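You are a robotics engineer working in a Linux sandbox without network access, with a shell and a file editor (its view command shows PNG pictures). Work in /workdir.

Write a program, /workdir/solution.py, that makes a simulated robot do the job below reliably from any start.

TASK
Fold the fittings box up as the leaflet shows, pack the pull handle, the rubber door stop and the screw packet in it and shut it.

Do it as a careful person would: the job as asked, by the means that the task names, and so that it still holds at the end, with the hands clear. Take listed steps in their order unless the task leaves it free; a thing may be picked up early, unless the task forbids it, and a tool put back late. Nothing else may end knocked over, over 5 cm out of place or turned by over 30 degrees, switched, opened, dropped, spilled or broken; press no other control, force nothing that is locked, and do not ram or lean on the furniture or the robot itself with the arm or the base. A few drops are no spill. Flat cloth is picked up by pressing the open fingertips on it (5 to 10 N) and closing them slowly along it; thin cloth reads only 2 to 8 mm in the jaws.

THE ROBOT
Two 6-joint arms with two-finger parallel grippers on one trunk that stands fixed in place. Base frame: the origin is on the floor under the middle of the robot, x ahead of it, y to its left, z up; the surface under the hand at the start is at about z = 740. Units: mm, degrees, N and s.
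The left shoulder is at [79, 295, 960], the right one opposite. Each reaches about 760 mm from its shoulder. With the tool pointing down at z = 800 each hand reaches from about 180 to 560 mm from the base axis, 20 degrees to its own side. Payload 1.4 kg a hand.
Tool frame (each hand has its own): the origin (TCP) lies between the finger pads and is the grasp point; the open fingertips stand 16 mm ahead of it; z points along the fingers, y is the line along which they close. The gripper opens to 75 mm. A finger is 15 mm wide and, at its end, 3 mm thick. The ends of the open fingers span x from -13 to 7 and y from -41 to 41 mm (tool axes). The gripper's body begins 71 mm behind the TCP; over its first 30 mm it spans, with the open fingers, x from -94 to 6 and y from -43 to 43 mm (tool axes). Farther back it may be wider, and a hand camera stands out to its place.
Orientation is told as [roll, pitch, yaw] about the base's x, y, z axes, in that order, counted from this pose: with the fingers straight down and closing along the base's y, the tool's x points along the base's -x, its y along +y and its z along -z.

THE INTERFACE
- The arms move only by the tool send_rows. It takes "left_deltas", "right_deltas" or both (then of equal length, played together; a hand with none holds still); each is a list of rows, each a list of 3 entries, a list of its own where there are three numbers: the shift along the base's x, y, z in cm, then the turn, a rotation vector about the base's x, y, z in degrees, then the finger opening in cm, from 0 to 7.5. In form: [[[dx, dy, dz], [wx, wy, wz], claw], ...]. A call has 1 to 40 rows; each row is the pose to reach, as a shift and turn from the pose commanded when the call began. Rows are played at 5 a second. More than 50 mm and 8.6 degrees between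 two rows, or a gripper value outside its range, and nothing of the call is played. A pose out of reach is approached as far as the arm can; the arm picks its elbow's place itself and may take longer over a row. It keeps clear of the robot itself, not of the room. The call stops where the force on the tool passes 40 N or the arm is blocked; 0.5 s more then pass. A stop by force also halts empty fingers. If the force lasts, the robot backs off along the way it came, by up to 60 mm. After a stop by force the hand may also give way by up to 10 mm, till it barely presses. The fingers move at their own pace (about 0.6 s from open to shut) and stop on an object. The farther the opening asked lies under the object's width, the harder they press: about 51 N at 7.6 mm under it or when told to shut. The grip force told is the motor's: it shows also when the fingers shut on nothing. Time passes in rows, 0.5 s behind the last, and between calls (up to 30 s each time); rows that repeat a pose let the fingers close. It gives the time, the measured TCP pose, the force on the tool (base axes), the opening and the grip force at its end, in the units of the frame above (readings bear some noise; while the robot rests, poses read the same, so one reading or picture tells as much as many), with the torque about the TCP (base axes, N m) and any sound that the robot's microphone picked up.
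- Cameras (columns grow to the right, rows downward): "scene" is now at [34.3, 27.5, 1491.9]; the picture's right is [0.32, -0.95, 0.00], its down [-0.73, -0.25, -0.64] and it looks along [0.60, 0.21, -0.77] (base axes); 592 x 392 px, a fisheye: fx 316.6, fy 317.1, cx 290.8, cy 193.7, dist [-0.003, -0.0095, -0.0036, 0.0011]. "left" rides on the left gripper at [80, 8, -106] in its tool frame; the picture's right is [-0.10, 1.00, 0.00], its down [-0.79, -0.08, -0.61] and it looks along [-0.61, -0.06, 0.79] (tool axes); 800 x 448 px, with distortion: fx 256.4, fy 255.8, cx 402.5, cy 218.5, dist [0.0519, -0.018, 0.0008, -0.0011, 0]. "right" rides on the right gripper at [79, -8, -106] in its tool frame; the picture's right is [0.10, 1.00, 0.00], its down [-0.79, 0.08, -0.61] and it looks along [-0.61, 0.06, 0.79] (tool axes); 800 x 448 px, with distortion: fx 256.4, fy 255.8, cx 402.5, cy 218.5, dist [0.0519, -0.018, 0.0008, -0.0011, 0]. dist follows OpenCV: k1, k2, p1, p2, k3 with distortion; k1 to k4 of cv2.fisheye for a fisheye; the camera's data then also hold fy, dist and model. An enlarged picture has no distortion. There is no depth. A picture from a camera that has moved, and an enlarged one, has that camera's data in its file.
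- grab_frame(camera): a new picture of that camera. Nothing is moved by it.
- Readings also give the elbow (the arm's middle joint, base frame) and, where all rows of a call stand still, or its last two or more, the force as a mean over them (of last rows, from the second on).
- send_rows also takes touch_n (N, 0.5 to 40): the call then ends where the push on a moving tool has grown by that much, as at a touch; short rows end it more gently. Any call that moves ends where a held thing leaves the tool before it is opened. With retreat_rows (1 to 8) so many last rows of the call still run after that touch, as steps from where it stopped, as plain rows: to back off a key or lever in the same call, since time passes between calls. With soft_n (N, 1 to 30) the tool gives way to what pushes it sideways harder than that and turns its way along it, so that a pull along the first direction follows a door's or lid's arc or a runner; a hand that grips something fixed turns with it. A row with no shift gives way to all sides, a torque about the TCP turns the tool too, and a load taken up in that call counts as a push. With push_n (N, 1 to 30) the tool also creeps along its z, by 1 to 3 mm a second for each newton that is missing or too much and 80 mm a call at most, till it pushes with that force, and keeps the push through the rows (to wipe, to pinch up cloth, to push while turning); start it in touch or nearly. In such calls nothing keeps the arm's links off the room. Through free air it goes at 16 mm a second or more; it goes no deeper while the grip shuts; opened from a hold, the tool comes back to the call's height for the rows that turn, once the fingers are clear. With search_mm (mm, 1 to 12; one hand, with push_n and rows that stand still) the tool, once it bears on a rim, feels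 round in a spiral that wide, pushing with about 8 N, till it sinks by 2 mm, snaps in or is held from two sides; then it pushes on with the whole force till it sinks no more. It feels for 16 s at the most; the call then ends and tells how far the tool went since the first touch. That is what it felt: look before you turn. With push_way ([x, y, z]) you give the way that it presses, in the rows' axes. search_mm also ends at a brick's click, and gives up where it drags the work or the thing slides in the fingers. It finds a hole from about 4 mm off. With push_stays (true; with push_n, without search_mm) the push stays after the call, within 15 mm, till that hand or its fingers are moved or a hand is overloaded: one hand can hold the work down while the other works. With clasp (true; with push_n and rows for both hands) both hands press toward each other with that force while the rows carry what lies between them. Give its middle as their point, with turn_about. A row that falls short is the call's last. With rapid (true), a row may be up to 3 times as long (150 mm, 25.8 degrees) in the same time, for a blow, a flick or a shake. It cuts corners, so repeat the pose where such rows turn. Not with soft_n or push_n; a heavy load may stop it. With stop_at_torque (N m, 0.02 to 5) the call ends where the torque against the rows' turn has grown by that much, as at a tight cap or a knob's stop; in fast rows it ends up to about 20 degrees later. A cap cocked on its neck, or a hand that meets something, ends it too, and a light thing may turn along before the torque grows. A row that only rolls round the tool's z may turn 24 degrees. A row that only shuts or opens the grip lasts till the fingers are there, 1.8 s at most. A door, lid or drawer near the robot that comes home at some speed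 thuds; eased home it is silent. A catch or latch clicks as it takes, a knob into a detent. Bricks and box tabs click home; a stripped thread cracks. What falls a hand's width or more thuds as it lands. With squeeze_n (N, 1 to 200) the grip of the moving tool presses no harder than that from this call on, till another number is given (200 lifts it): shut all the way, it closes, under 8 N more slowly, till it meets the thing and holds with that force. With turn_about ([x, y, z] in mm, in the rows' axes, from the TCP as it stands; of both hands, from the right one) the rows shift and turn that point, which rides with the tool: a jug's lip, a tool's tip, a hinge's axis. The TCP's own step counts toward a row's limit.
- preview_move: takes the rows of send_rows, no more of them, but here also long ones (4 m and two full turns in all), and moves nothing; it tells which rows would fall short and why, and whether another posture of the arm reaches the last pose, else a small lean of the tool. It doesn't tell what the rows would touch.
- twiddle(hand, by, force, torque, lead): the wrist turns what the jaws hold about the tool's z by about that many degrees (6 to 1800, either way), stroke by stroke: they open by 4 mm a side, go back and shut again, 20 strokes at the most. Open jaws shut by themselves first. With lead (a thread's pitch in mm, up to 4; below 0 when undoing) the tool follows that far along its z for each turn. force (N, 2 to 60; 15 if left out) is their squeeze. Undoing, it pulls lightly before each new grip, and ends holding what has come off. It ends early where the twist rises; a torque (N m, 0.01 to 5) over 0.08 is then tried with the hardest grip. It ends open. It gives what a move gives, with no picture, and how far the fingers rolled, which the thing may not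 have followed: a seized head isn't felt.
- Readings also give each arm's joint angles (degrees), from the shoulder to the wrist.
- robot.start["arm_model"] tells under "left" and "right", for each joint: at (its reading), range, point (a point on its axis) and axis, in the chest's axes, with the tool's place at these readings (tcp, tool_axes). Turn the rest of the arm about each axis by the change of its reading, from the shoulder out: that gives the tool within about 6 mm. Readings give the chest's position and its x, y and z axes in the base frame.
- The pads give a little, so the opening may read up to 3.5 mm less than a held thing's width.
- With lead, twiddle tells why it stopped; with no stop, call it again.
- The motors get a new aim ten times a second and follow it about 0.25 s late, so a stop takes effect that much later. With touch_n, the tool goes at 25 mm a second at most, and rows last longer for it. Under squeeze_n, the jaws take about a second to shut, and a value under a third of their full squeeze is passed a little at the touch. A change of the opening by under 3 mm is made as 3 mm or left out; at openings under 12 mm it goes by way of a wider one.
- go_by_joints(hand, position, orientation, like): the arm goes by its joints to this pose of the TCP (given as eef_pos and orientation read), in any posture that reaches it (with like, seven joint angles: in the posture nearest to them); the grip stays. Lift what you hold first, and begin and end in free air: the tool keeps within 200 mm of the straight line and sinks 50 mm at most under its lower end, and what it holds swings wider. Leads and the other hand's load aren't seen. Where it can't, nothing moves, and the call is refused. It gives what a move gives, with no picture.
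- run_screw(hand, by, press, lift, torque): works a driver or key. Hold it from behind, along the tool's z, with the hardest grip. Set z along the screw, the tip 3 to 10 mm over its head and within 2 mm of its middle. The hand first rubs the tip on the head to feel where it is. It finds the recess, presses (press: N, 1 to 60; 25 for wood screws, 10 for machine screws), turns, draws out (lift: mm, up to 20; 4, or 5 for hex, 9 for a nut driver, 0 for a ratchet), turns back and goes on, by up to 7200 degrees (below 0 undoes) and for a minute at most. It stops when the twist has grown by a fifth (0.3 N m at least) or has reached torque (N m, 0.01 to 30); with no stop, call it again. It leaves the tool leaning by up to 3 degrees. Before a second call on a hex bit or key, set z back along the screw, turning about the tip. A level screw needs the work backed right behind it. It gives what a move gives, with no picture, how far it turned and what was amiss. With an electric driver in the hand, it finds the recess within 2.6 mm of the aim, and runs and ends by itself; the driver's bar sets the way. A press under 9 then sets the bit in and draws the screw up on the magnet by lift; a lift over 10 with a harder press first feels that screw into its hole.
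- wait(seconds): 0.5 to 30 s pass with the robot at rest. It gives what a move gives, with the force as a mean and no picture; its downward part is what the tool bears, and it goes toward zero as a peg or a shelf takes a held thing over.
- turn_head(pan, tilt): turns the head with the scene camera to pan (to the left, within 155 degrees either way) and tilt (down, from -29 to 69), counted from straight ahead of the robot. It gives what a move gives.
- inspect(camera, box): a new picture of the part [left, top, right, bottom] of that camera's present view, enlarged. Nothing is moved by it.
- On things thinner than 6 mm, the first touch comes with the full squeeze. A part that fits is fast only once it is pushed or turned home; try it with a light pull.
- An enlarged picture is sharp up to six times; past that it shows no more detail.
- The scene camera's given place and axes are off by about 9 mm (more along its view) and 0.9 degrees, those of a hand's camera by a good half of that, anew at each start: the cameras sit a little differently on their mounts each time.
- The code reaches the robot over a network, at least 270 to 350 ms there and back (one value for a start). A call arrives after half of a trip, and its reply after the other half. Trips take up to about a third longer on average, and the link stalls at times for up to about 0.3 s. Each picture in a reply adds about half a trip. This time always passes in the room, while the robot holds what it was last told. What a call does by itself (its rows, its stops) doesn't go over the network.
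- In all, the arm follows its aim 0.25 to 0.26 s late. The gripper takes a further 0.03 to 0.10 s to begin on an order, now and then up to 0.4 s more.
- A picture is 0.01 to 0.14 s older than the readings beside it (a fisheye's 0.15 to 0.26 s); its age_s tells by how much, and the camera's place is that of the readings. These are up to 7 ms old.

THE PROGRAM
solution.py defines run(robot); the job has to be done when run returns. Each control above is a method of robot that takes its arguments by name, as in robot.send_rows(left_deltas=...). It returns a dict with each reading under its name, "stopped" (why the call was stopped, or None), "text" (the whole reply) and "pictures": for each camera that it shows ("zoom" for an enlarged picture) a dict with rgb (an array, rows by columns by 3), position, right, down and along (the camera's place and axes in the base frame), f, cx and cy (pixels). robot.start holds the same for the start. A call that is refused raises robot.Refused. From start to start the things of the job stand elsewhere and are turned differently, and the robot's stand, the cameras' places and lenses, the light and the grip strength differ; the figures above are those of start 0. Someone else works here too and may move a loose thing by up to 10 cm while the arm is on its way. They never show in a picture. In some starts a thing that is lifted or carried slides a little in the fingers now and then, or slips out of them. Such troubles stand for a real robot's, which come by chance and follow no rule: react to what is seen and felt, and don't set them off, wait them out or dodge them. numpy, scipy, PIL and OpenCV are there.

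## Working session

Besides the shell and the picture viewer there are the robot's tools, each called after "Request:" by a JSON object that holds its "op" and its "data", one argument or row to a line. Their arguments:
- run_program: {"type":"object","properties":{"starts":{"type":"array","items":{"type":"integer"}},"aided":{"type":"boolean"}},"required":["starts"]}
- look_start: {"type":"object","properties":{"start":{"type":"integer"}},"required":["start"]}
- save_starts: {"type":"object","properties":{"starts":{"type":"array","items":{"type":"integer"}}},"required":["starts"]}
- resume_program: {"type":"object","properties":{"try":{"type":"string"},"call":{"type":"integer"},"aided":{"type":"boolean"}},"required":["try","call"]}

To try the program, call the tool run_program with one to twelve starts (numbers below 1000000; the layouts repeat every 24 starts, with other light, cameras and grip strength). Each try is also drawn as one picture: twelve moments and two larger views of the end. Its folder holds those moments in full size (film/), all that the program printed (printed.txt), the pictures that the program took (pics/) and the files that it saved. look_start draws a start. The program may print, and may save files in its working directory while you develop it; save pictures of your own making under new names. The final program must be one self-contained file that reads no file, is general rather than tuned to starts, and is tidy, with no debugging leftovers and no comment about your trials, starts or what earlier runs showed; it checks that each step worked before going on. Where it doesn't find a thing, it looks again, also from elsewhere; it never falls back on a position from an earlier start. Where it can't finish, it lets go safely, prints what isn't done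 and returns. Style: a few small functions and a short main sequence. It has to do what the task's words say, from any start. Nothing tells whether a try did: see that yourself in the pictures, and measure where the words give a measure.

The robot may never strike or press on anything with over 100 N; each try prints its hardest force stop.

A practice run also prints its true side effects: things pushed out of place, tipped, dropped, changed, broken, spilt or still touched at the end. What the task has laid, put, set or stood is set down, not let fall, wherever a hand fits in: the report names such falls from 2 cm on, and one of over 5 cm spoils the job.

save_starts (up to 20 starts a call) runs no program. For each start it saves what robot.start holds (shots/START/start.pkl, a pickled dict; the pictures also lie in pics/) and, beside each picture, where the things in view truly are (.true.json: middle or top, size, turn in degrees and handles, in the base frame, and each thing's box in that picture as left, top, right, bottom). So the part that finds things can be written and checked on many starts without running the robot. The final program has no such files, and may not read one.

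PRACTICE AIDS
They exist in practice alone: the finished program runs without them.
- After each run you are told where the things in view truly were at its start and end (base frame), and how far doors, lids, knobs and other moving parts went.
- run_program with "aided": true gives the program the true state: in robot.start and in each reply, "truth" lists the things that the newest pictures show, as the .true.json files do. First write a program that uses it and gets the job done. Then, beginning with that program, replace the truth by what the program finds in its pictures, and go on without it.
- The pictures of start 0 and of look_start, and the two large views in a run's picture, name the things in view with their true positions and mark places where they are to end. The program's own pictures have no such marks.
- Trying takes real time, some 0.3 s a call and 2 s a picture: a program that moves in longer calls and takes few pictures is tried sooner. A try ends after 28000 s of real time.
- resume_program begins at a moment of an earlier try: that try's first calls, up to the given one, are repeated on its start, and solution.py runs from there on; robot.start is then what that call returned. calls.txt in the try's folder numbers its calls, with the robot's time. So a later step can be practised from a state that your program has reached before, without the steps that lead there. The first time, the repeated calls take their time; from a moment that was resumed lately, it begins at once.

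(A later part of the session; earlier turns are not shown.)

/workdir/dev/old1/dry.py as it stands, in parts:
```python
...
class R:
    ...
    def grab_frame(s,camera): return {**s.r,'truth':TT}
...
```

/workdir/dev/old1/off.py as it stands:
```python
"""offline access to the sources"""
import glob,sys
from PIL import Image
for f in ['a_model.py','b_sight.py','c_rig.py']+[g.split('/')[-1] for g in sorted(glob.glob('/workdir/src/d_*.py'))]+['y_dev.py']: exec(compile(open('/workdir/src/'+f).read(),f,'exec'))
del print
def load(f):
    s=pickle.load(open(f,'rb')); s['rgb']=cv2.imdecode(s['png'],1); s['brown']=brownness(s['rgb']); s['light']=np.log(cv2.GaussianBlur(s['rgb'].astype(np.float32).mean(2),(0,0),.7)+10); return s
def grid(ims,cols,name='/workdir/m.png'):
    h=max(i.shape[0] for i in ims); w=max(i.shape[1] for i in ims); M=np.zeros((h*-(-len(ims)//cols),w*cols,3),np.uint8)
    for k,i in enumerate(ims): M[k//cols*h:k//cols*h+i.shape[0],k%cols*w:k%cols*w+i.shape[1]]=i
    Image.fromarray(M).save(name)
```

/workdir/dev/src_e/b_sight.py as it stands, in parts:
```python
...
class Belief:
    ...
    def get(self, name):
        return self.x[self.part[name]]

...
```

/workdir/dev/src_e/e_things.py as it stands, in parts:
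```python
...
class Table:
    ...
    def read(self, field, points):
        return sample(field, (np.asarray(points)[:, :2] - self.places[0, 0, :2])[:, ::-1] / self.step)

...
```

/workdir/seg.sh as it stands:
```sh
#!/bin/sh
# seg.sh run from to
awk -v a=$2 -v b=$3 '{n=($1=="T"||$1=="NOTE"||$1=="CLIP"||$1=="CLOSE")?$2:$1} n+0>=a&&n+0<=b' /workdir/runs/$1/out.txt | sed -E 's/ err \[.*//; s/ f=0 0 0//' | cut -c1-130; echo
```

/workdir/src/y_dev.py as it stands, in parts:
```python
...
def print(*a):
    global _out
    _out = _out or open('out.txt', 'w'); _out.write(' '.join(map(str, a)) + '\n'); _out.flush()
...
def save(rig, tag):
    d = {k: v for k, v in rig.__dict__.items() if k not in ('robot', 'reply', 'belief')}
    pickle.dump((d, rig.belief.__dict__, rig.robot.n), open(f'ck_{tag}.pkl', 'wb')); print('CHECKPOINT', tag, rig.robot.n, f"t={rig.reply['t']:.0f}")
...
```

View /workdir/m.png

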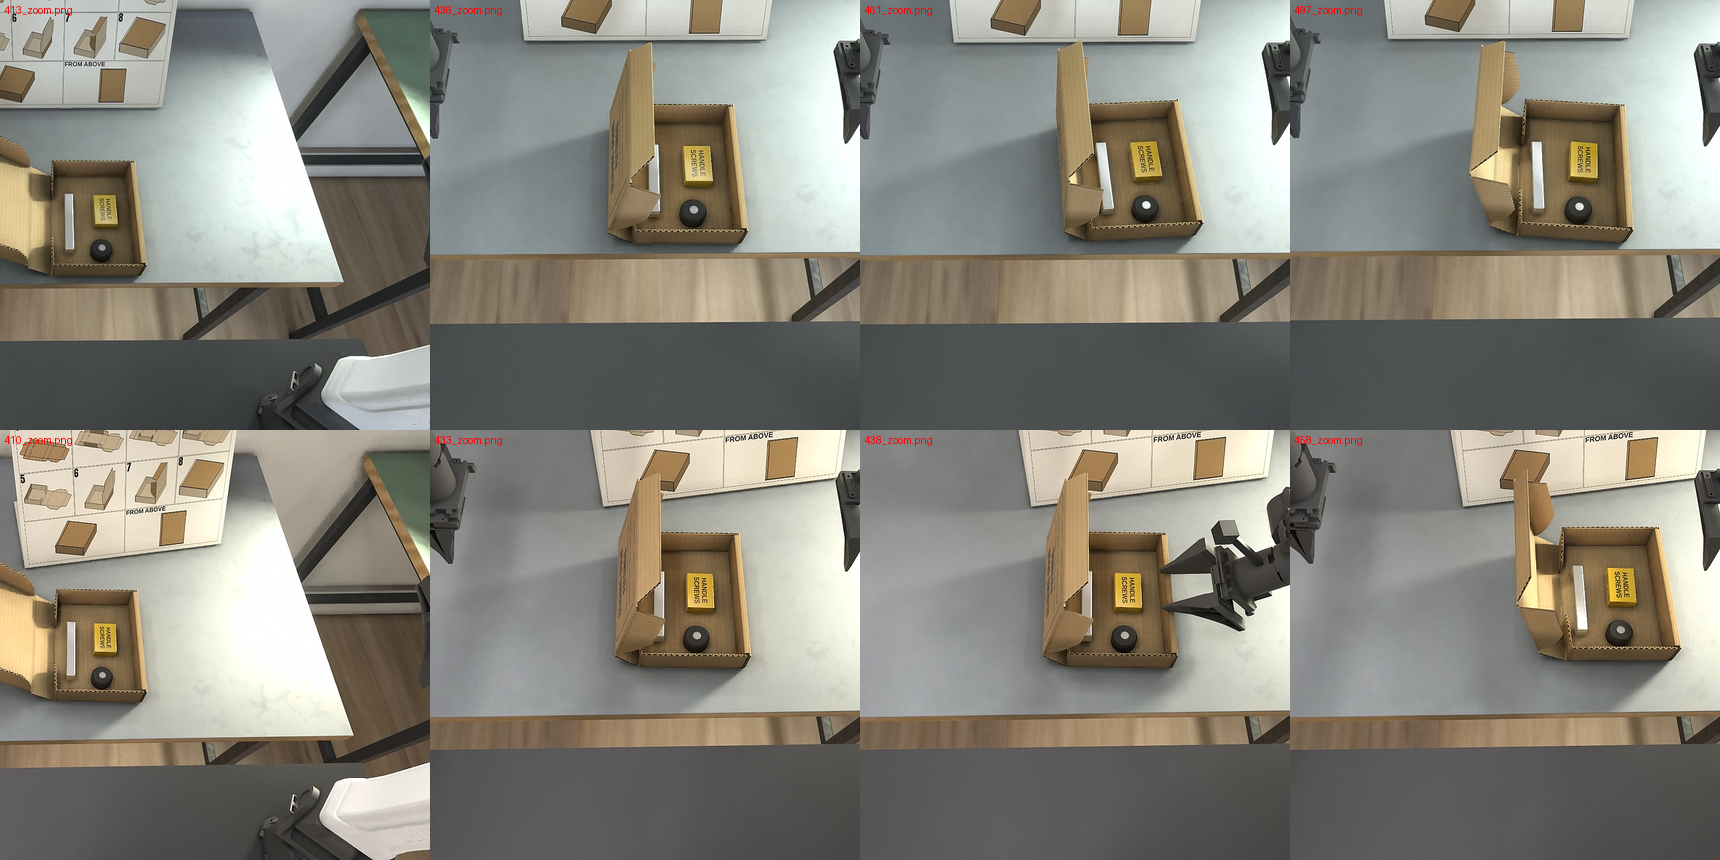

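```bash
cd /workdir && cat off.py | head -40; ls runs/105_start319/pics | grep -E "^42[0-9]_zoom.png"; python3 - <<'P'
from PIL import Image
fs=['runs/105_start319/pics/421_zoom.png','runs/104_start319/pics/436_zoom.png','runs/104_start320/pics/433_zoom.png']
import glob,os
if not os.path.exists(fs[0]): fs[0]=sorted(f for f in glob.glob('runs/105_start319/pics/*_zoom.png'))[-8]
print(fs)
M=Image.new('RGB',(1500,600))
for k,f in enumerate(fs):
    i=Image.open(f).convert('RGB'); w,h=i.size
    M.paste(i.crop((int(w*.3),int(h*.05),int(w*.8),int(h*.65))).resize((500,600),Image.LANCZOS),(500*k,0))
M.save('m.png')
P
tail -75 runs/104_start319/calls.txt | head -0; ls runs/105_start319/pics/*zoom.png | tail -12 | tr '\n' ' '
```

```text
"""offline access to the sources"""
import glob,sys
from PIL import Image
for f in [g.split('/')[-1] for g in sorted(glob.glob('/workdir/src/[a-y]_*.py'))]: exec(compile(open('/workdir/src/'+f).read(),f,'exec'))
del print
def load(f):
    s=pickle.load(open(f,'rb')); s['rgb']=cv2.imdecode(s['png'],1); s.update(tones(s['rgb'])); return s
def grid(ims,cols,name='/workdir/m.png'):
    h=max(i.shape[0] for i in ims); w=max(i.shape[1] for i in ims); M=np.zeros((h*-(-len(ims)//cols),w*cols,3),np.uint8)
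    for k,i in enumerate(ims): M[k//cols*h:k//cols*h+i.shape[0],k%cols*w:k%cols*w+i.shape[1]]=i
    Image.fromarray(M).save(name)
import warnings; warnings.simplefilter('ignore')
def bel(s):
    B=Belief([0,0,0],s['mirror']); B.x=s['x'].copy(); B.fix_robot(); return B
420_zoom.png
421_zoom.png
['runs/105_start319/pics/421_zoom.png', 'runs/104_start319/pics/436_zoom.png', 'runs/104_start320/pics/433_zoom.png']
runs/105_start319/pics/437_zoom.png runs/105_start319/pics/438_zoom.png runs/105_start319/pics/441_zoom.png runs/105_start319/pics/471_zoom.png runs/105_start319/pics/473_zoom.png runs/105_start319/pics/476_zoom.png runs/105_start319/pics/507_zoom.png runs/105_start319/pics/509_zoom.png runs/105_start319/pics/514_zoom.png runs/105_start319/pics/519_zoom.png runs/105_start319/pics/522_zoom.png runs/105_start319/pics/552_zoom.png 
```

View /workdir/m.png

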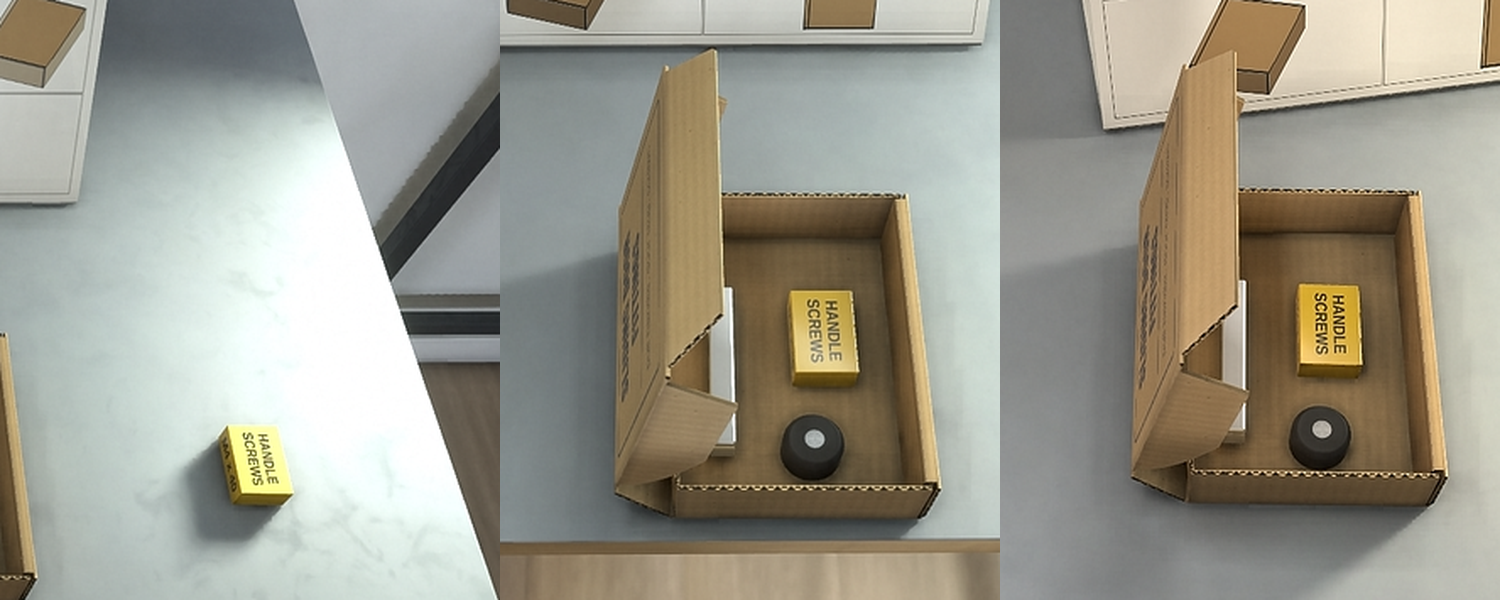

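```bash
cd /workdir && python3 - <<'P'
from PIL import Image
fs=['runs/105_start319/pics/471_zoom.png','runs/104_start319/pics/436_zoom.png','runs/104_start320/pics/433_zoom.png']
M=Image.new('RGB',(1050,420))
for k,f in enumerate(fs):
    i=Image.open(f).convert('RGB'); w,h=i.size
    M.paste(i.crop((int(w*.3),int(h*.05),int(w*.8),int(h*.65))).resize((350,420),Image.LANCZOS),(350*k,0))
M.save('m.png')
P
for f in $(grep -l "at=-10 21 86" runs/*/out.txt | tail -40); do echo "$(echo $f | cut -d/ -f2) $(grep -A1 -m1 'at=-10 21 86 o' $f | head -1 | sed -E 's/.* d=/d=/; s/ f=.* F=/ F=/; s/ g=.*//') | $(grep -A2 -m1 'at=-10 21 86 o' $f | grep '   T' | cut -c9-40) | $(grep -m1 'at=-10 13 68 o' $f | sed -E 's/.* d=/d=/; s/ f=.*//') | $(grep -m1 'at=-10 -4 69 o' $f | sed -E 's/.* d=/d=/; s/ f=.*//') | $(grep -m1 'at=-10 -7 56 o' $f | sed -E 's/.* d=/d=/; s/ f=.*//') $(grep -c 'lid is not shut' $f)"; done
```

```text
071_start10 d=-1 1 -8 F=4 8 -3 |  back=86 lid=69 flap=109  |  |  | d=2 -3 -8 0
071_start18 d=1 2 -5 F=3 7 -3 |  flap=105  |  |  | d=-1 0 -6 0
071_start19 d=-1 -1 -5 F=5 10 -4 |  lid=73 flap=106  |  |  | d=1 -2 -5 0
071_start3 d=-1 3 -7 F=5 8 -3 |  back=85 lid=68 flap=111  |  |  | d=0 -2 0 1
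075_start0 d=0 1 -6 F=5 7 -3 |  back=88 lid=67 flap=108  | d=0 5 -1 | d=1 3 1 | d=0 3 -7 0
075_start1 d=0 3 -5 F=3 8 -3 |  back=88 lid=67 flap=110  | d=-1 7 -1 | d=1 5 2 | d=0 6 -6 0
075_start11 d=0 -1 -6 F=3 8 -4 |  flap=100  | d=-2 3 -3 | d=0 1 -1 | d=0 -1 -8 0
075_start20 d=0 0 -7 F=5 8 -4 |  flap=107  | d=-2 4 -2 | d=2 2 0 | d=1 1 -6 0
075_start3 d=0 4 -7 F=4 9 -3 |  back=84 lid=69 flap=112  | d=-2 5 -2 | d=0 3 1 | d=-1 3 -7 0
075_start5 d=-1 2 -6 F=4 9 -3 |  lid=71 flap=109 fbe=89  | d=-1 5 -2 | d=2 3 1 | d=1 1 -7 0
075_start9 d=-1 3 -6 F=3 7 -5 |  lid=71 flap=106  | d=-1 6 -2 | d=1 5 0 | d=1 3 -7 0
077_start2 d=1 0 -5 F=5 9 -5 |  back=86 lid=70 flap=101  | d=0 4 -1 | d=1 1 0 | d=0 1 -6 0
077_start21 d=-1 -2 -3 F=4 8 -5 |  lid=70 flap=100  | d=-2 5 -1 | d=1 3 2 | d=0 1 -8 0
077_start4 d=0 -2 -6 F=5 9 -4 |  back=85 lid=72 flap=105  | d=-1 2 -1 | d=1 2 -1 | d=-1 2 -7 0
077_start6 d=0 2 -6 F=4 8 -3 |  back=85 lid=71 flap=108  | d=-1 4 -1 | d=0 2 1 | d=-1 5 -5 0
078_start12 d=-1 1 -6 F=5 8 -3 |  flap=108 y=-98  | d=-2 5 -1 | d=0 5 1 | d=0 4 -6 0
078_start13 d=-1 2 -7 F=2 7 -4 |  back=84 lid=71 flap=108  | d=-1 5 -3 | d=0 3 -1 | d=-1 4 -8 0
078_start14 d=0 1 -7 F=4 9 -3 |  lid=70 flap=108  | d=-1 4 -3 | d=0 3 0 | d=-1 1 -7 0
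078_start7 d=1 3 -5 F=4 8 -4 |  back=85 lid=71 flap=105  | d=-1 6 -1 | d=2 4 1 | d=1 2 -7 0
078_start8 d=0 0 -5 F=3 8 -4 |  lid=72 flap=100  | d=-2 4 -2 | d=0 1 0 | d=2 -3 -6 0
079_start15 d=0 0 -7 F=4 9 -4 |  back=87 lid=69 flap=106  | d=-2 3 -2 | d=1 3 0 | d=0 2 -7 0
079_start17 d=0 -3 -5 F=6 8 -5 |  flap=93 y=-100  | d=-2 4 -2 | d=1 -1 -1 | d=-1 1 -6 0
079_start22 d=-1 0 -5 F=5 8 -4 |  back=85 lid=71 flap=99  | d=-3 3 -1 | d=1 3 0 | d=0 1 -7 0
079_start23 d=1 -1 -7 F=6 9 -4 |  back=88 lid=67 flap=109  | d=-1 2 -3 | d=1 1 1 | d=0 2 -6 0
083_start102 d=0 -2 -3 F=5 9 -5 |  | d=-1 3 0 | d=0 3 0 | d=0 0 -6 0
083_start109 d=-2 0 -5 F=3 8 -4 |  | d=-2 5 -3 | d=0 3 0 | d=0 3 -7 0
083_start112 d=0 -1 -6 F=5 9 -5 |  | d=-1 1 7 | d=0 7 6 | d=0 12 16 0
085_start102 d=1 1 -7 F=4 8 -3 |  | d=-1 5 -3 | d=1 2 0 | d=1 0 -7 0
085_start109 d=-1 0 -5 F=4 9 -3 |  | d=-1 4 -2 | d=1 1 0 | d=0 0 -6 0
085_start112 d=0 -1 -5 F=3 8 -4 |  | d=-1 1 -2 | d=0 -1 -1 | d=2 -3 -6 0
088_start247 d=1 3 -5 F=5 9 -4 |  | d=-1 6 -1 | d=2 3 1 | d=1 2 -7 0
088_start250 d=0 2 -7 F=5 8 -2 |  | d=-1 4 -3 | d=1 1 1 | d=0 2 -7 0
095_start250 d=1 1 -7 F=4 8 -2 |  | d=-1 3 -2 | d=2 2 1 | d=1 1 -7 0
102_start289 d=-1 0 -5 F=3 9 -4 |  | d=-1 4 -2 | d=0 3 -1 | d=-1 2 -7 0
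102_start292 d=-1 -1 -5 F=4 8 -4 |  | d=-2 3 -2 | d=0 3 1 | d=-1 3 -6 0
102_start293 d=-2 -1 -6 F=5 10 -4 |  | d=-2 3 -3 | d=0 0 -1 | d=0 -1 -6 0
105_start312 d=-1 0 -6 F=4 9 -4 |  back=88 lid=68 flap=107  | d=0 3 -2 | d=1 3 0 | d=-1 3 -7 0
105_start314 d=0 -4 -5 F=2 9 -5 |  lid=72 flap=90  | d=-1 0 6 | d=0 8 5 | d=1 9 17 0
105_start319 d=0 -2 -5 F=4 8 -4 |  back=85 lid=73 flap=85 fbe=89  | d=-1 -1 8 | d=1 -4 4 | d=0 -1 2 4
105_start320 d=-1 -2 -6 F=3 8 -4 |  back=85 lid=73 flap=92  | d=-2 1 -2 | d=-1 0 -2 | d=-2 -2 -7 0
```

View /workdir/m.png

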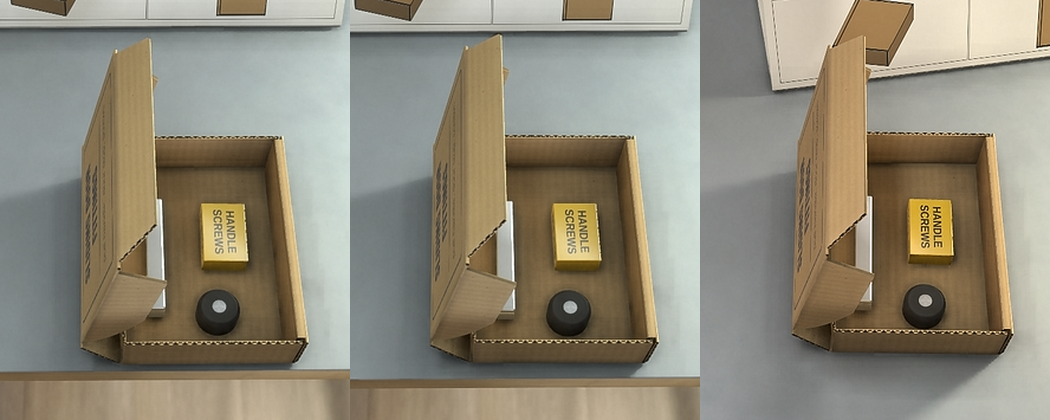

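```bash
cd /workdir && for f in $(grep -l "at=-10 21 86" runs/*/out.txt | tail -36); do python3 - $f <<'P'
import sys,re
L=open(sys.argv[1]).read().split('\n'); k=[i for i,l in enumerate(L) if 'at=-10 21 86 o' in l][0]
pre=' '.join(l.split('|')[0] for l in L[:k+3] if l.startswith('   T'))
print(sys.argv[1].split('/')[1], re.findall(r'flap=(\d+)',pre), re.search(r'd=(\S+ \S+ \S+)',L[k])[1])
P
done; ./seg.sh 105_start312 65 137 | grep -vE "o=18[01] 0 0" | head -60
```

```text
075_start0 ['53', '82', '108'] 0 1 -6
075_start1 ['55', '88', '110'] 0 3 -5
075_start11 ['45', '43', '45', '53', '74', '100'] 0 -1 -6
075_start20 ['48', '44', '55', '76', '107'] 0 0 -7
075_start3 ['54', '61', '88', '112'] 0 4 -7
075_start5 ['56', '52', '58', '84', '109'] -1 2 -6
075_start9 ['51', '49', '54', '79', '106'] -1 3 -6
077_start2 ['53', '82', '101'] 1 0 -5
077_start21 ['46', '53', '77', '100'] -1 -2 -3
077_start4 ['51', '56', '80', '105'] 0 -2 -6
077_start6 ['51', '49', '54', '80', '108'] 0 2 -6
078_start12 ['49', '45', '58', '79', '108'] -1 1 -6
078_start13 ['51', '54', '79', '108'] -1 2 -7
078_start14 ['51', '58', '82', '108'] 0 1 -7
078_start7 ['51', '47', '52', '79', '105'] 1 3 -5
078_start8 ['46', '42', '44', '51', '72', '100'] 0 0 -5
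079_start15 ['50', '79', '106'] 0 0 -7
079_start17 ['46', '42', '45', '52', '72', '93'] 0 -3 -5
079_start22 ['50', '47', '50', '78', '99'] -1 0 -5
079_start23 ['47', '44', '46', '53', '80', '109'] 1 -1 -7
083_start102 ['45', '39', '44'] 0 -2 -3
083_start109 ['50', '48'] -2 0 -5
083_start112 ['52'] 0 -1 -6
085_start102 ['53'] 1 1 -7
085_start109 ['50'] -1 0 -5
085_start112 ['52'] 0 -1 -5
088_start247 ['52', '49'] 1 3 -5
088_start250 ['45'] 0 2 -7
095_start250 ['45'] 1 1 -7
102_start289 ['24', '21', '51'] -1 0 -5
102_start292 ['24', '22', '50'] -1 -1 -5
102_start293 ['24', '21', '48', '45'] -2 -1 -6
105_start312 ['24', '21', '103', '53', '55', '82', '107'] -1 0 -6
105_start314 ['28', '93', '47', '50', '70', '90'] 0 -4 -5
105_start319 ['25', '23', '96', '48', '70', '85'] 0 -2 -5
105_start320 ['25', '23', '91', '46', '51', '71', '92'] -1 -2 -6
66 r at=6 -45 23 o=160 0 0 d=-3 5 0 F=-1 1 -2 g=21
66 l at=35 195 23 o=160 0 0 d=-2 -2 0 F=-1 1 -2 g=0
67 r at=16 -102 3 o=160 0 0 d=1 -10 -1 f=1 -4 -6 F=4 -4 -7 g=0
67 l at=126 113 3 o=160 0 0 d=6 -7 -1 f=3 -3 -6 F=7 -5 -6 g=0
68 r at=16 -102 93 o=160 0 0 d=0 0 0 F=0 1 4 g=0
68 l at=126 113 93 o=160 0 0 d=0 0 1 F=0 0 3 g=0
69 l at=51 524 250 o=160 0 0 d=-1 2 0 F=3 3 3 g=0
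69 r at=-273 -358 250 o=160 0 0 d=-1 -1 -1 F=1 -3 2 g=0
   T 70 x=387 y=-79 yaw=8 | saw  fit 1.00
71 r at=-27 -45 23 o=172 0 0 d=-3 4 1 F=-1 -1 -1 g=0
71 l at=5 195 23 o=172 0 0 d=-2 -1 0 F=-1 -1 -2 g=0
72 r at=-33 -46 3 o=172 0 0 d=-11 -4 1 f=-4 -1 -6 F=-7 -1 -4 g=0
72 l at=45 183 3 o=172 0 0 d=3 0 -1 f=4 -1 -6 F=9 -3 -7 g=0
73 r at=-33 -46 93 o=172 0 0 d=2 -1 -1 F=0 0 2 g=0
73 l at=45 183 93 o=172 0 0 d=0 0 1 F=0 0 2 g=0
74 l at=-100 569 250 o=172 0 0 d=0 0 -1 F=2 2 1 g=0
74 r at=-225 -362 250 o=172 0 0 d=-3 -4 1 F=2 -4 3 g=0
   T 75 y=-85 yaw=1 | saw  fit 1.00
76 l at=-15 55 13 o=180 0 -38 d=-3 1 0 F=-1 0 -2 g=0
77 l at=-15 55 3 o=180 0 -38 d=-6 5 -5 f=0 0 -22 F=0 -2 -26 g=0
   T 78  | saw  fit 1.00
79 r at=94 -50 13 o=270 -2 20 d=-1 1 0 F=-2 0 -2 g=64
80 r at=94 -50 3 o=270 -2 20 d=-8 -2 -4 f=-4 0 -23 F=-1 0 -27 g=54
81 r at=98 -50 3 o=274 23 21 d=-3 -1 -3 f=-2 0 -18 F=-7 -1 -11 g=44
82 r at=98 -50 3 o=279 45 22 d=-3 -2 -4 f=0 0 -14 F=-1 1 -15 g=42
83 r at=94 -50 48 o=270 0 20 d=2 0 -1 F=8 2 0 g=64
84 r at=159 -50 2 o=270 -2 20 d=-3 0 0 F=0 -1 -3 g=70
85 r at=100 -50 39 o=270 0 20 d=-7 -3 -5 f=-5 0 0 F=-8 -1 2 g=71
86 r at=81 -50 32 o=270 0 20 d=3 -3 -2 f=-3 0 -2 F=-9 -1 1 g=71
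   T 87 fs=118 
88 r at=73 -50 25 o=270 0 20 d=6 -3 1 f=-2 0 -3 F=-8 -1 -2 g=71
   T 89 fs=130 
90 r at=70 -50 21 o=270 0 20 d=7 -3 4 f=-2 0 -4 F=-7 1 -4 g=71
   T 91 fs=135 
92 r at=70 -50 21 o=270 0 20 d=5 -3 2 f=-3 0 -5 F=-3 3 -9 g=71
   T 93 fs=137 ffe=-4 fbe=-4 
94 r at=70 -50 21 o=270 0 20 d=4 -3 1 f=-3 0 -5 F=-5 2 -9 g=71
   T 95 fs=139 ffe=-8 fbe=-8 
96 r at=70 -50 21 o=270 0 20 d=4 -3 1 f=-3 0 -6 F=-5 1 -8 g=71
   T 97 ffe=-11 fbe=-11 
   T 98  
99 r at=132 -50 91 o=270 0 20 d=3 1 0 F=0 0 3 g=70
100 r at=0 -205 115 o=270 0 0 d=-1 -1 0 F=-4 -1 0 g=70
   T 101 fs=82 fbe=-1 | saw fs=82 fit 0.96
102 r at=-94 -50 13 o=270 2 5 d=-2 0 0 F=0 0 -2 g=64
103 r at=-94 -50 3 o=270 2 5 d=1 -2 -1 f=4 0 -23 F=3 -2 -28 g=53
104 r at=-98 -50 3 o=269 -24 5 d=-2 -1 -1 f=2 0 -18 F=4 0 -19 g=45
105 r at=-98 -50 3 o=268 -47 6 d=-2 -1 -1 f=0 0 -14 F=5 1 -15 g=45
106 r at=-94 -50 48 o=270 0 5 d=-2 0 0 F=-3 -3 2 g=64
107 r at=-159 -50 2 o=270 2 5 d=-3 0 1 F=-1 0 -2 g=70
108 r at=-100 -50 39 o=270 0 5 d=3 3 -4 f=5 0 0 F=8 1 2 g=70
109 r at=-85 -50 34 o=270 0 5 d=-1 2 -2 f=4 0 -2 F=9 1 -1 g=70
   T 110 ns=114 
111 r at=-75 -50 27 o=270 0 5 d=-2 2 -1 f=3 0 -3 F=7 1 -3 g=70
   T 112 ffe=-1 ns=134 
113 r at=-70 -50 21 o=270 0 5 d=-6 1 4 f=2 0 -4 F=8 2 -9 g=70
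   T 114 ns=138 nfe=-7 nbe=-7 
115 r at=-70 -50 21 o=270 0 5 d=-5 1 3 f=2 0 -4 F=8 0 -9 g=70
   T 116 ns=140 nfe=-11 nbe=-11 
117 r at=-70 -50 21 o=270 0 5 d=-5 1 3 f=3 0 -5 F=8 2 -10 g=70
```

```bash
cd /workdir && ./seg.sh 105_start312 210 263 | cut -c1-100; echo; for f in $(grep -l "at=-10 -71 22" runs/*/out.txt | tail -36); do echo "$(echo $f | cut -d/ -f2) $(grep -m1 'at=-10 -56 22 o' $f | sed -E 's/.* d=/d=/; s/ f=.*//') | $(grep -m1 'at=-10 -71 22 o' $f | sed -E 's/.* d=/d=/; s/ f=.* g=/ g=/') | $(grep -m1 'at=-10 -73 17 o=180 0 0' $f | sed -E 's/.* d=/d=/; s/ F=.* g=/ g=/') | $(grep -m1 'at=-10 -73 17 o=180 0 -' $f | sed -E 's/.* d=/d=/; s/ f=.* g=/ g=/') n=$(grep -c 'at=-10 -73 17 o=180 0 -' $f) fail=$(grep -c 'not in their slots' $f)"; done
```

```text
210 r at=-10 -132 66 o=180 0 0 d=-2 2 0 F=0 0 -2 g=66
211 r at=-10 -57 41 o=180 0 0 d=2 0 9 f=0 -2 -8 F=0 -3 -17 g=66
   T 212 front=64 top=78 inner=38 fs=90 ffe=94 ns=90 nfe=88 
213 r at=-10 -43 61 o=180 0 0 d=1 -4 0 f=0 0 -2 F=1 3 1 g=66
   T 214 front=72 top=72 inner=27 fs=84 ffe=87 ns=86 
215 r at=-10 -49 31 o=180 0 0 d=2 2 9 f=0 -2 -9 F=0 -1 -17 g=66
   T 216 front=76 top=56 inner=68 fs=90 ffe=89 ns=90 
217 r at=-10 -43 61 o=180 0 0 d=1 -3 -4 f=0 0 -2 F=0 1 1 g=66
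   T 218 front=66 top=62 inner=47 fs=86 ffe=86 ns=86 nfe=86 
219 r at=-10 -49 31 o=180 0 0 d=-15 -17 -23 f=0 -2 -9 F=-1 0 0 g=66
   T 220 front=39 top=43 inner=34 fs=82 ffe=76 nfe=81 
221 r at=-10 -56 22 o=180 0 0 d=-13 -25 -17 f=0 -5 -4 F=-2 -1 -2 g=66
   T 222 front=34 
223 r at=-10 -71 22 o=180 0 0 d=-9 7 14 f=0 -4 -2 F=3 -2 -3 g=2
   T 224 front=86 top=6 inner=-1 fs=76 ffe=88 ns=80 nfe=89 
225 r at=-10 -73 17 o=180 0 0 d=-10 -3 18 F=7 3 -12 g=2
   T 226 front=90 top=3 inner=1 ffe=90 
227 r at=-10 -73 17 o=180 0 0 d=-10 -3 18 F=4 1 -15 g=2
   T 228  
229 r at=-10 -73 17 o=180 0 0 d=-10 -3 18 F=3 0 -14 g=2
   T 230  
231 r at=-10 -73 17 o=180 0 0 d=-10 -4 18 F=2 0 -15 g=2
   T 232  
233 r at=-10 -73 17 o=180 0 0 d=-8 -10 6 F=2 3 -6 g=36
234 r at=0 -205 115 o=180 0 0 d=0 -1 -2 F=4 0 1 g=36
   T 235 front=51 top=24 inner=15 nfe=79 | saw front=56(51) top=21 inner=9(15) ns=74(79) fs=74 nfe=7
236 l at=0 335 115 o=180 0 0 d=-2 1 -2 F=1 1 3 g=0
237 l at=-168 562 250 o=179 0 0 d=-1 1 0 F=2 3 2 g=0
237 r at=-180 -378 250 o=179 0 0 d=-1 -2 0 F=2 -2 2 g=36
   T 238  | saw  fit 0.98
239 l at=-20 55 13 o=180 0 -42 d=0 0 0 F=-2 0 -2 g=0
240 l at=-20 55 3 o=180 0 -42 d=-4 5 -5 f=0 0 -22 F=0 -3 -26 g=0
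   T 241 ffe=76 | saw  fit 0.99
242 r at=-10 -129 71 o=180 0 0 d=-2 2 -1 F=0 1 -2 g=66
243 r at=-10 -57 41 o=180 0 0 d=1 9 10 f=0 -2 -8 F=0 -4 -15 g=67
   T 244 front=84 top=67 inner=65 fs=89 ffe=89 ns=89 nfe=89 
245 r at=-10 -43 61 o=180 0 0 d=0 -3 -2 f=0 0 -2 F=0 1 1 g=66
   T 246 front=82 top=50 inner=44 fs=84 ns=87 
247 r at=-10 -49 31 o=180 0 0 d=0 -5 -11 f=0 -2 -9 F=0 -3 -5 g=66
   T 248 front=88 top=84 inner=68 fs=89 y=-89 
249 r at=-10 -56 22 o=180 0 0 d=-1 -6 -7 f=0 -5 -4 F=0 -4 -5 g=67
   T 250 top=86 inner=77 ns=89 
251 r at=-10 -71 22 o=180 0 0 d=-1 5 -4 f=0 -4 -2 F=-5 -6 -1 g=9
   T 252 front=90 top=70 inner=110 y=-95 
253 r at=-10 -73 17 o=180 0 0 d=-2 -7 0 F=5 4 -1 g=8
   T 254  
NOTE 255 ['heard: click, click']
255 r at=-10 -73 17 o=180 0 -14 d=-3 -12 0 f=0 -8 -8 F=2 1 -10 g=15
   T 256 top=80 inner=101 
257 r at=-10 -73 17 o=180 0 0 d=-1 -2 0 F=-3 -1 2 g=36
258 r at=0 -205 115 o=180 0 0 d=-1 -2 -1 F=0 0 2 g=36
   T 259  | saw front=90 top=80 inner=100 ns=90 fs=90 nfe=90 ffe=90 fit 1.00
260 r at=0 -60 63 o=92 0 48 d=-1 0 0 F=-1 1 -2 g=60
261 r at=0 -60 52 o=92 0 48 d=-5 -1 -5 f=0 0 -27 F=-1 3 -29 g=60
262 l at=0 335 115 o=180 0 0 d=0 -1 2 F=1 1 2 g=0
263 r at=0 -205 115 o=92 0 0 d=0 0 0 F=1 1 2 g=60


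075_start2 d=-2 -3 -9 | d=0 7 -4 g=9 | d=0 -7 -2 f=0 0 0 g=9 | d=-1 -12 -1 g=15 n=1 fail=0
075_start20 d=-2 -4 -4 | d=0 13 0 g=17 | d=-2 -4 1 f=0 0 0 g=8 | d=-2 -10 1 g=14 n=1 fail=0
075_start3 d=2 0 -7 | d=2 11 -2 g=16 | d=0 -8 -1 f=0 0 0 g=8 |  n=0 fail=0
075_start5 d=0 0 -4 | d=2 15 0 g=18 | d=1 -5 2 f=0 0 0 g=8 | d=0 -10 2 g=15 n=1 fail=0
075_start9 d=1 -3 -4 | d=0 12 -1 g=19 | d=0 -5 2 f=0 0 0 g=8 | d=-1 -11 2 g=14 n=1 fail=0
077_start2 d=-1 -1 -8 | d=0 6 -4 g=9 | d=0 -8 -1 f=0 0 0 g=9 | d=-1 -13 -1 g=15 n=1 fail=0
077_start21 d=-1 -3 -6 | d=1 10 0 g=16 | d=-1 -9 0 f=0 0 0 g=8 | d=-1 -15 0 g=15 n=1 fail=0
077_start4 d=0 -3 -7 | d=-1 8 -3 g=9 | d=-2 -5 0 f=0 0 0 g=9 | d=-3 -10 0 g=15 n=1 fail=0
077_start6 d=0 -4 -5 | d=1 10 -1 g=9 | d=0 -3 2 f=0 0 0 g=8 | d=-1 -8 2 g=14 n=1 fail=0
078_start12 d=-1 -4 -7 | d=0 7 -4 g=9 | d=-1 -7 0 f=0 0 0 g=8 | d=-2 -12 -1 g=15 n=1 fail=0
078_start13 d=1 -2 -8 | d=1 8 0 g=10 | d=0 -6 -1 f=0 0 0 g=8 | d=0 -11 0 g=15 n=1 fail=0
078_start14 d=-2 -2 -5 | d=0 12 -1 g=18 | d=-1 -5 1 f=0 0 0 g=9 | d=-3 -11 1 g=15 n=1 fail=0
078_start7 d=-1 -2 -6 | d=0 9 0 g=9 | d=0 -4 1 f=0 0 0 g=8 | d=-2 -9 1 g=14 n=1 fail=0
078_start8 d=0 -3 -7 | d=1 4 0 g=9 | d=0 -9 1 f=0 0 0 g=8 | d=-1 -15 0 g=15 n=1 fail=0
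079_start15 d=1 -3 -4 | d=2 11 0 g=18 | d=1 -6 2 f=0 0 0 g=8 | d=0 -10 1 g=14 n=1 fail=0
079_start16 d=-2 -3 -9 | d=0 4 -5 g=9 | d=0 -8 -1 f=0 0 0 g=8 | d=-2 -14 -3 g=16 n=4 fail=0
079_start17 d=0 -2 -7 | d=-1 8 -2 g=9 | d=-2 -6 0 f=0 0 0 g=8 | d=-3 -11 1 g=14 n=1 fail=0
079_start22 d=-2 -2 -6 | d=-1 6 0 g=9 | d=-2 -6 0 f=0 0 0 g=8 | d=-3 -12 0 g=15 n=1 fail=0
079_start23 d=-1 -1 -7 | d=-1 3 -2 g=9 | d=-3 -8 0 f=0 0 0 g=8 | d=-4 -13 0 g=15 n=1 fail=0
083_start102 d=-1 -3 -5 | d=-1 10 -1 g=9 | d=-1 -2 2 f=0 0 0 g=8 | d=-2 -8 2 g=14 n=1 fail=0
083_start109 d=0 -7 -11 | d=1 4 -7 g=9 | d=0 -8 -2 f=0 0 0 g=8 | d=-1 -14 -3 g=16 n=3 fail=0
083_start112 d=-2 -2 -7 | d=-1 7 -3 g=9 | d=-2 -5 -1 f=0 0 0 g=8 | d=-4 -10 -1 g=15 n=4 fail=0
085_start102 d=-3 -3 -6 | d=-2 5 0 g=9 | d=-2 -7 2 f=0 0 0 g=8 | d=-4 -13 1 g=15 n=1 fail=0
085_start109 d=1 -4 -7 | d=3 8 2 g=16 | d=1 -9 0 f=0 0 0 g=9 | d=1 -15 -1 g=15 n=1 fail=0
085_start112 d=-2 -2 -4 | d=-2 10 0 g=9 | d=-1 -2 2 f=0 0 0 g=8 | d=-3 -7 2 g=14 n=1 fail=0
088_start247 d=-1 -1 -7 | d=-1 8 -2 g=9 | d=-1 -4 1 f=0 0 0 g=9 | d=-3 -10 1 g=15 n=1 fail=0
088_start250 d=-2 -3 -6 | d=-2 3 0 g=9 | d=-1 -9 1 f=0 0 0 g=9 | d=-3 -15 1 g=15 n=1 fail=0
088_start253 d=-2 -2 -9 | d=-1 6 -2 g=9 | d=-2 -7 0 f=0 0 0 g=8 | d=-2 -13 0 g=15 n=1 fail=0
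102_start289 d=0 -3 -8 | d=0 6 -3 g=9 | d=-1 -7 -2 f=0 0 0 g=8 | d=-2 -12 -1 g=15 n=1 fail=0
102_start290 d=2 8 13 | d=2 12 3 g=9 | d=2 -1 7 f=0 0 0 g=8 | d=1 -7 7 g=14 n=1 fail=0
102_start292 d=-1 1 -4 | d=-1 5 -8 g=9 | d=-2 -8 -3 f=0 0 0 g=8 | d=-3 -14 -4 g=16 n=4 fail=0
102_start293 d=-1 -3 -6 | d=0 14 -1 g=17 | d=-2 -6 1 f=0 0 0 g=9 | d=-3 -11 2 g=15 n=1 fail=0
105_start312 d=-13 -25 -17 | d=-9 7 14 g=2 | d=-10 -3 18 f=0 0 0 g=2 | d=-3 -12 0 g=15 n=1 fail=1
105_start314 d=-3 -6 -9 | d=-1 6 -6 g=9 | d=-1 -6 -2 f=0 0 0 g=8 | d=-2 -11 -2 g=15 n=1 fail=0
105_start319 d=-1 -2 -7 | d=0 6 -3 g=9 | d=-1 -7 0 f=0 0 0 g=8 | d=-3 -12 0 g=15 n=1 fail=0
105_start320 d=-1 -2 -5 | d=1 4 -5 g=8 | d=0 -9 0 f=0 0 0 g=8 | d=0 -15 -2 g=16 n=5 fail=2
```

```bash
cd /workdir && grep -n inspect runs/104_start312/calls.txt | tail -8; sed -n '108,122p' runs/104_start312/calls.txt; grep inspect runs/104_start314/calls.txt | tail -10 | tr '\n' ';'; cat > solution.py <<'P'
def run(robot):
    print('\n'.join(l for l in robot.start['text'].split('\n') if not l.startswith('truth'))[:1500])
    r = robot.grab_frame(camera='right')
    r = robot.inspect(camera='scene', box=[200,120,420,340])
    print([(t['name'], t['centre'], t.get('now'), t.get('yaw')) for t in r['truth'] if t['name'] in ('fittings box','fittings box left side')])
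P
d=runs/104_start314/pics; python3 - <<'P'
from PIL import Image
fs=[f'runs/104_start314/pics/{n}_zoom.png' for n in (215,224,243,263,289)]
M=Image.new('RGB',(1750,420))
for k,f in enumerate(fs):
    i=Image.open(f).convert('RGB'); w,h=i.size
    M.paste(i.crop((int(w*.1),int(h*.15),int(w*.6),int(h*.75))).resize((350,420),Image.LANCZOS),(350*k,0))
M.save('m.png')
P
```

```text
80:80 214.5 s inspect
85:85 231.1 s inspect
88:88 239.4 s inspect
109:109 282.7 s inspect
133:133 363.5 s inspect
136:136 371.8 s inspect
160:160 453.0 s inspect
163:163 461.5 s inspect
108 282.4 s send_rows
109 282.7 s inspect
110 287.1 s send_rows
111 290.3 s send_rows
112 293.4 s send_rows
113 297.3 s send_rows
114 299.8 s send_rows
115 303.0 s send_rows
116 306.0 s send_rows
117 309.6 s send_rows
118 312.1 s send_rows
119 315.6 s send_rows
120 318.5 s send_rows
121 322.2 s send_rows
122 324.6 s send_rows
167 439.5 s inspect;178 473.9 s inspect;186 494.5 s inspect;203 551.9 s inspect;206 563.0 s inspect;209 571.5 s inspect;222 596.7 s inspect;225 608.0 s inspect;228 616.4 s inspect;245 674.5 s inspect;
```

View /workdir/m.png

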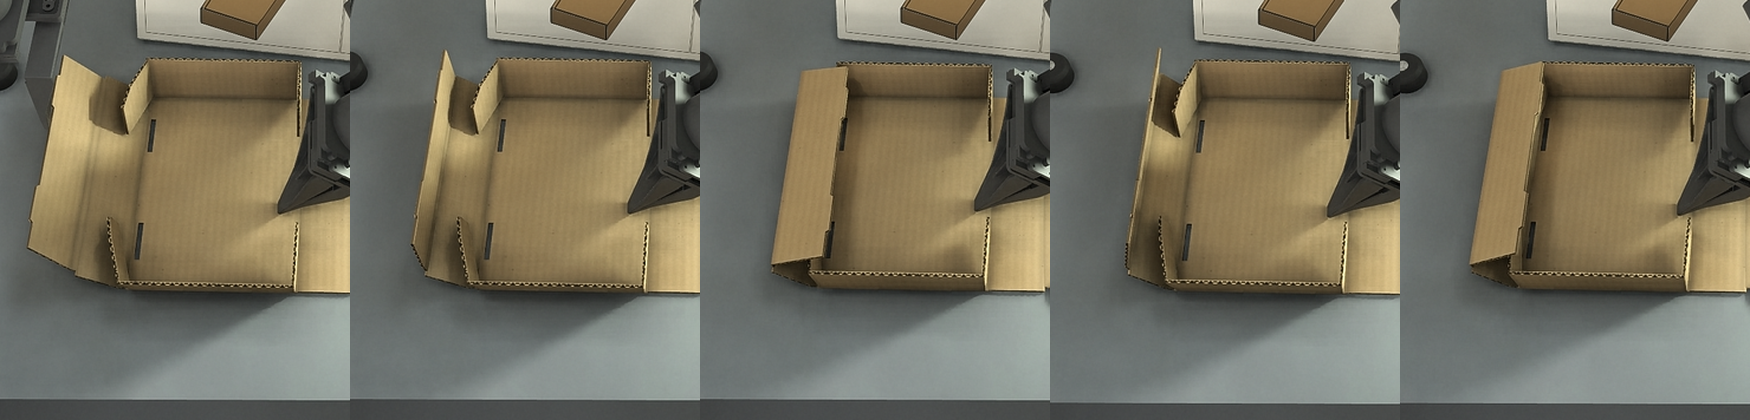

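Request:
{"op": "resume_program", "data": {
  "try": "104_start312",
  "call": 111,
  "aided": true
}}

```text
start 312: the program ran to its end; ended at 292 s after 2 calls; force stops 0; side effects: fit box is still touched; fit box right side is still touched; picture: runs/106_start312/film.png
truly, at the start (base frame, mm): fittings box middle [345.0, -37.0, 741.0], turned 20.0 degrees; pull handle middle [533.0, 265.0, 750.0], turned -34.0 degrees; fittings box inside top [344.0, -36.0, 743.0], turned 20.0 degrees; rubber door stop middle [571.0, 407.0, 750.0], turned -9.0 degrees; screw packet middle [680.0, -237.0, 750.0], turned -61.0 degrees; hanger screw middle [370.0, 553.0, 762.0], turned 0.0 degrees; hanger screw middle [370.0, 578.0, 762.0], turned 0.0 degrees; electric cross screwdriver middle [484.0, 520.0, 899.0], turned -90.0 degrees; hanger screw middle [370.0, 528.0, 762.0], turned 0.0 degrees; hanger screw middle [370.0, 503.0, 762.0], turned 0.0 degrees; screw block middle [370.0, 540.0, 750.0], turned -90.0 degrees; way bar (green end pushed in: it drives in; red: o middle [479.0, 520.0, 848.0], slid to 5.0 (shut -5.0, open 5.0); fittings box front wall middle [380.0, -132.0, 741.0], turned to -0.0 degrees (shut 90.0, open 0.0); hub cap middle [300.0, 655.0, 745.0], turned 0.0 degrees; fittings box left side middle [226.0, -81.0, 741.0], turned to 0.0 degrees (shut 90.0, open 0.0); fittings box wall top middle [389.0, -159.0, 741.0], turned to -0.0 degrees (shut 90.0, open 0.0)
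truly, at the end (base frame, mm): fittings box middle [388.0, -85.0, 741.0], turned 1.0 degrees; pull handle middle [494.0, 342.0, 750.0], turned -34.0 degrees; fittings box inside top [388.0, -83.0, 743.0], turned 1.0 degrees; screw packet middle [492.0, -317.0, 750.0], turned 0.0 degrees; fittings box back wall middle [386.0, 16.0, 742.0], turned to 0.0 degrees (shut 90.0, open 0.0); fittings box right front ear middle [487.0, -186.0, 766.0], turned to -1.0 degrees (shut 90.0, open 0.0); fittings box right side middle [485.0, -83.0, 766.0], turned to 100.4 degrees (shut 90.0, open 0.0); fittings box left back ear middle [260.0, 13.0, 742.0], turned to 0.0 degrees (shut 90.0, open 0.0); fittings box right back ear middle [482.0, 17.0, 765.0], turned to 1.4 degrees (shut 90.0, open 0.0); fittings box left side middle [262.0, -87.0, 742.0], turned to 0.0 degrees (shut 90.0, open 0.0); fittings box lid middle [384.0, 112.0, 742.0], turned to -0.0 degrees (shut 90.0, open 0.0); fittings box front wall middle [390.0, -186.0, 742.0], turned to 0.0 degrees (shut 90.0, open 0.0); fittings box wall top middle [390.0, -214.0, 742.0], turned to -0.0 degrees (shut 90.0, open 0.0); fittings box left lid wing middle [268.0, 113.0, 742.0], turned to 0.0 degrees (shut 90.0, open 0.0); fittings box inner wall middle [391.0, -241.0, 742.0], turned to -0.0 degrees (shut 90.0, open 0.0); fittings box right lid wing middle [500.0, 117.0, 742.0], turned to 0.1 degrees (shut 90.0, open 0.0)
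truly, parts that move: way bar (green end pushed in: it drives in; red: o slides from -5 (shut) to 5 (open) mm: 5 at the start, 5 to 5 on the way, 5 at the end; fittings box front wall turns from 90 (shut) to 0 (open) degrees: -0 at the start, -0 to -0 on the way, 0 at the end; fittings box left side turns from 90 (shut) to 0 (open) degrees: 0 at the start, 0 to 0 on the way, 0 at the end; fittings box wall top turns from 90 (shut) to 0 (open) degrees: -0 at the start, -0 to -0 on the way, -0 at the end; electric cross screwdriver shaft turns from 0 (shut) to 360 (open) degrees: -0 at the start, -0 to -0 on the way, -0 at the end; fittings box lid flap turns from 90 (shut) to 0 (open) degrees: 0 at the start, 0 to 0.2 on the way, 0.2 at the end; fittings box left front ear turns from 90 (shut) to 0 (open) degrees: -0 at the start, -0 to -0 on the way, 0 at the end; fittings box lid turns from 90 (shut) to 0 (open) degrees: -0 at the start, -0 to -0 on the way, -0 at the end
t: 290.3
left_eef_pos: [369.1, -21.8, 749.5]
left_orientation: [-37.8, 0.8, -0.6]
left_force: [-2.1, 1.0, 25.6]
left_mean force: [-1.85, 2.09, 25.18]
left_wrist_torque: [-0.2, -0.1, 0.01]
left_finger_gap: 0.0
left_gripper_force: 35.9
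left_joint angles: [31.8, 49.0, 0.0, 101.5, 8.2, 58.0, 37.6]
left_elbow: [246.0, 185.1, 1133.0]
right_eef_pos: [516.3, -139.1, 750.2]
right_orientation: [3.5, -20.4, 88.4]
right_force: [-3.6, -0.4, 26.2]
right_mean force: [-2.32, 0.26, 26.41]
right_wrist_torque: [0.0, -0.15, 0.0]
right_finger_gap: 51.4
right_gripper_force: 10.5
right_joint angles: [17.1, 60.5, 0.0, 65.5, 50.7, 69.5, -71.3]
right_elbow: [298.9, -225.9, 1090.1]
right joints allow a turn about the tool's z of: [200.0, -40.0]
chest position: [-0.6, 0.3, 960.0]
chest axes: [[1.0, 0.0, 0.0008], [0.0, 1.0, -0.0002], [-0.0008, 0.0002, 1.0]]
head pan, tilt: [0.1, 61.9]
[('fittings box', [388.0, -85.0, 741.0], None, 1.0), ('fittings box left side', [262.0, -87.0, 742.0], 0.0, None)]
```

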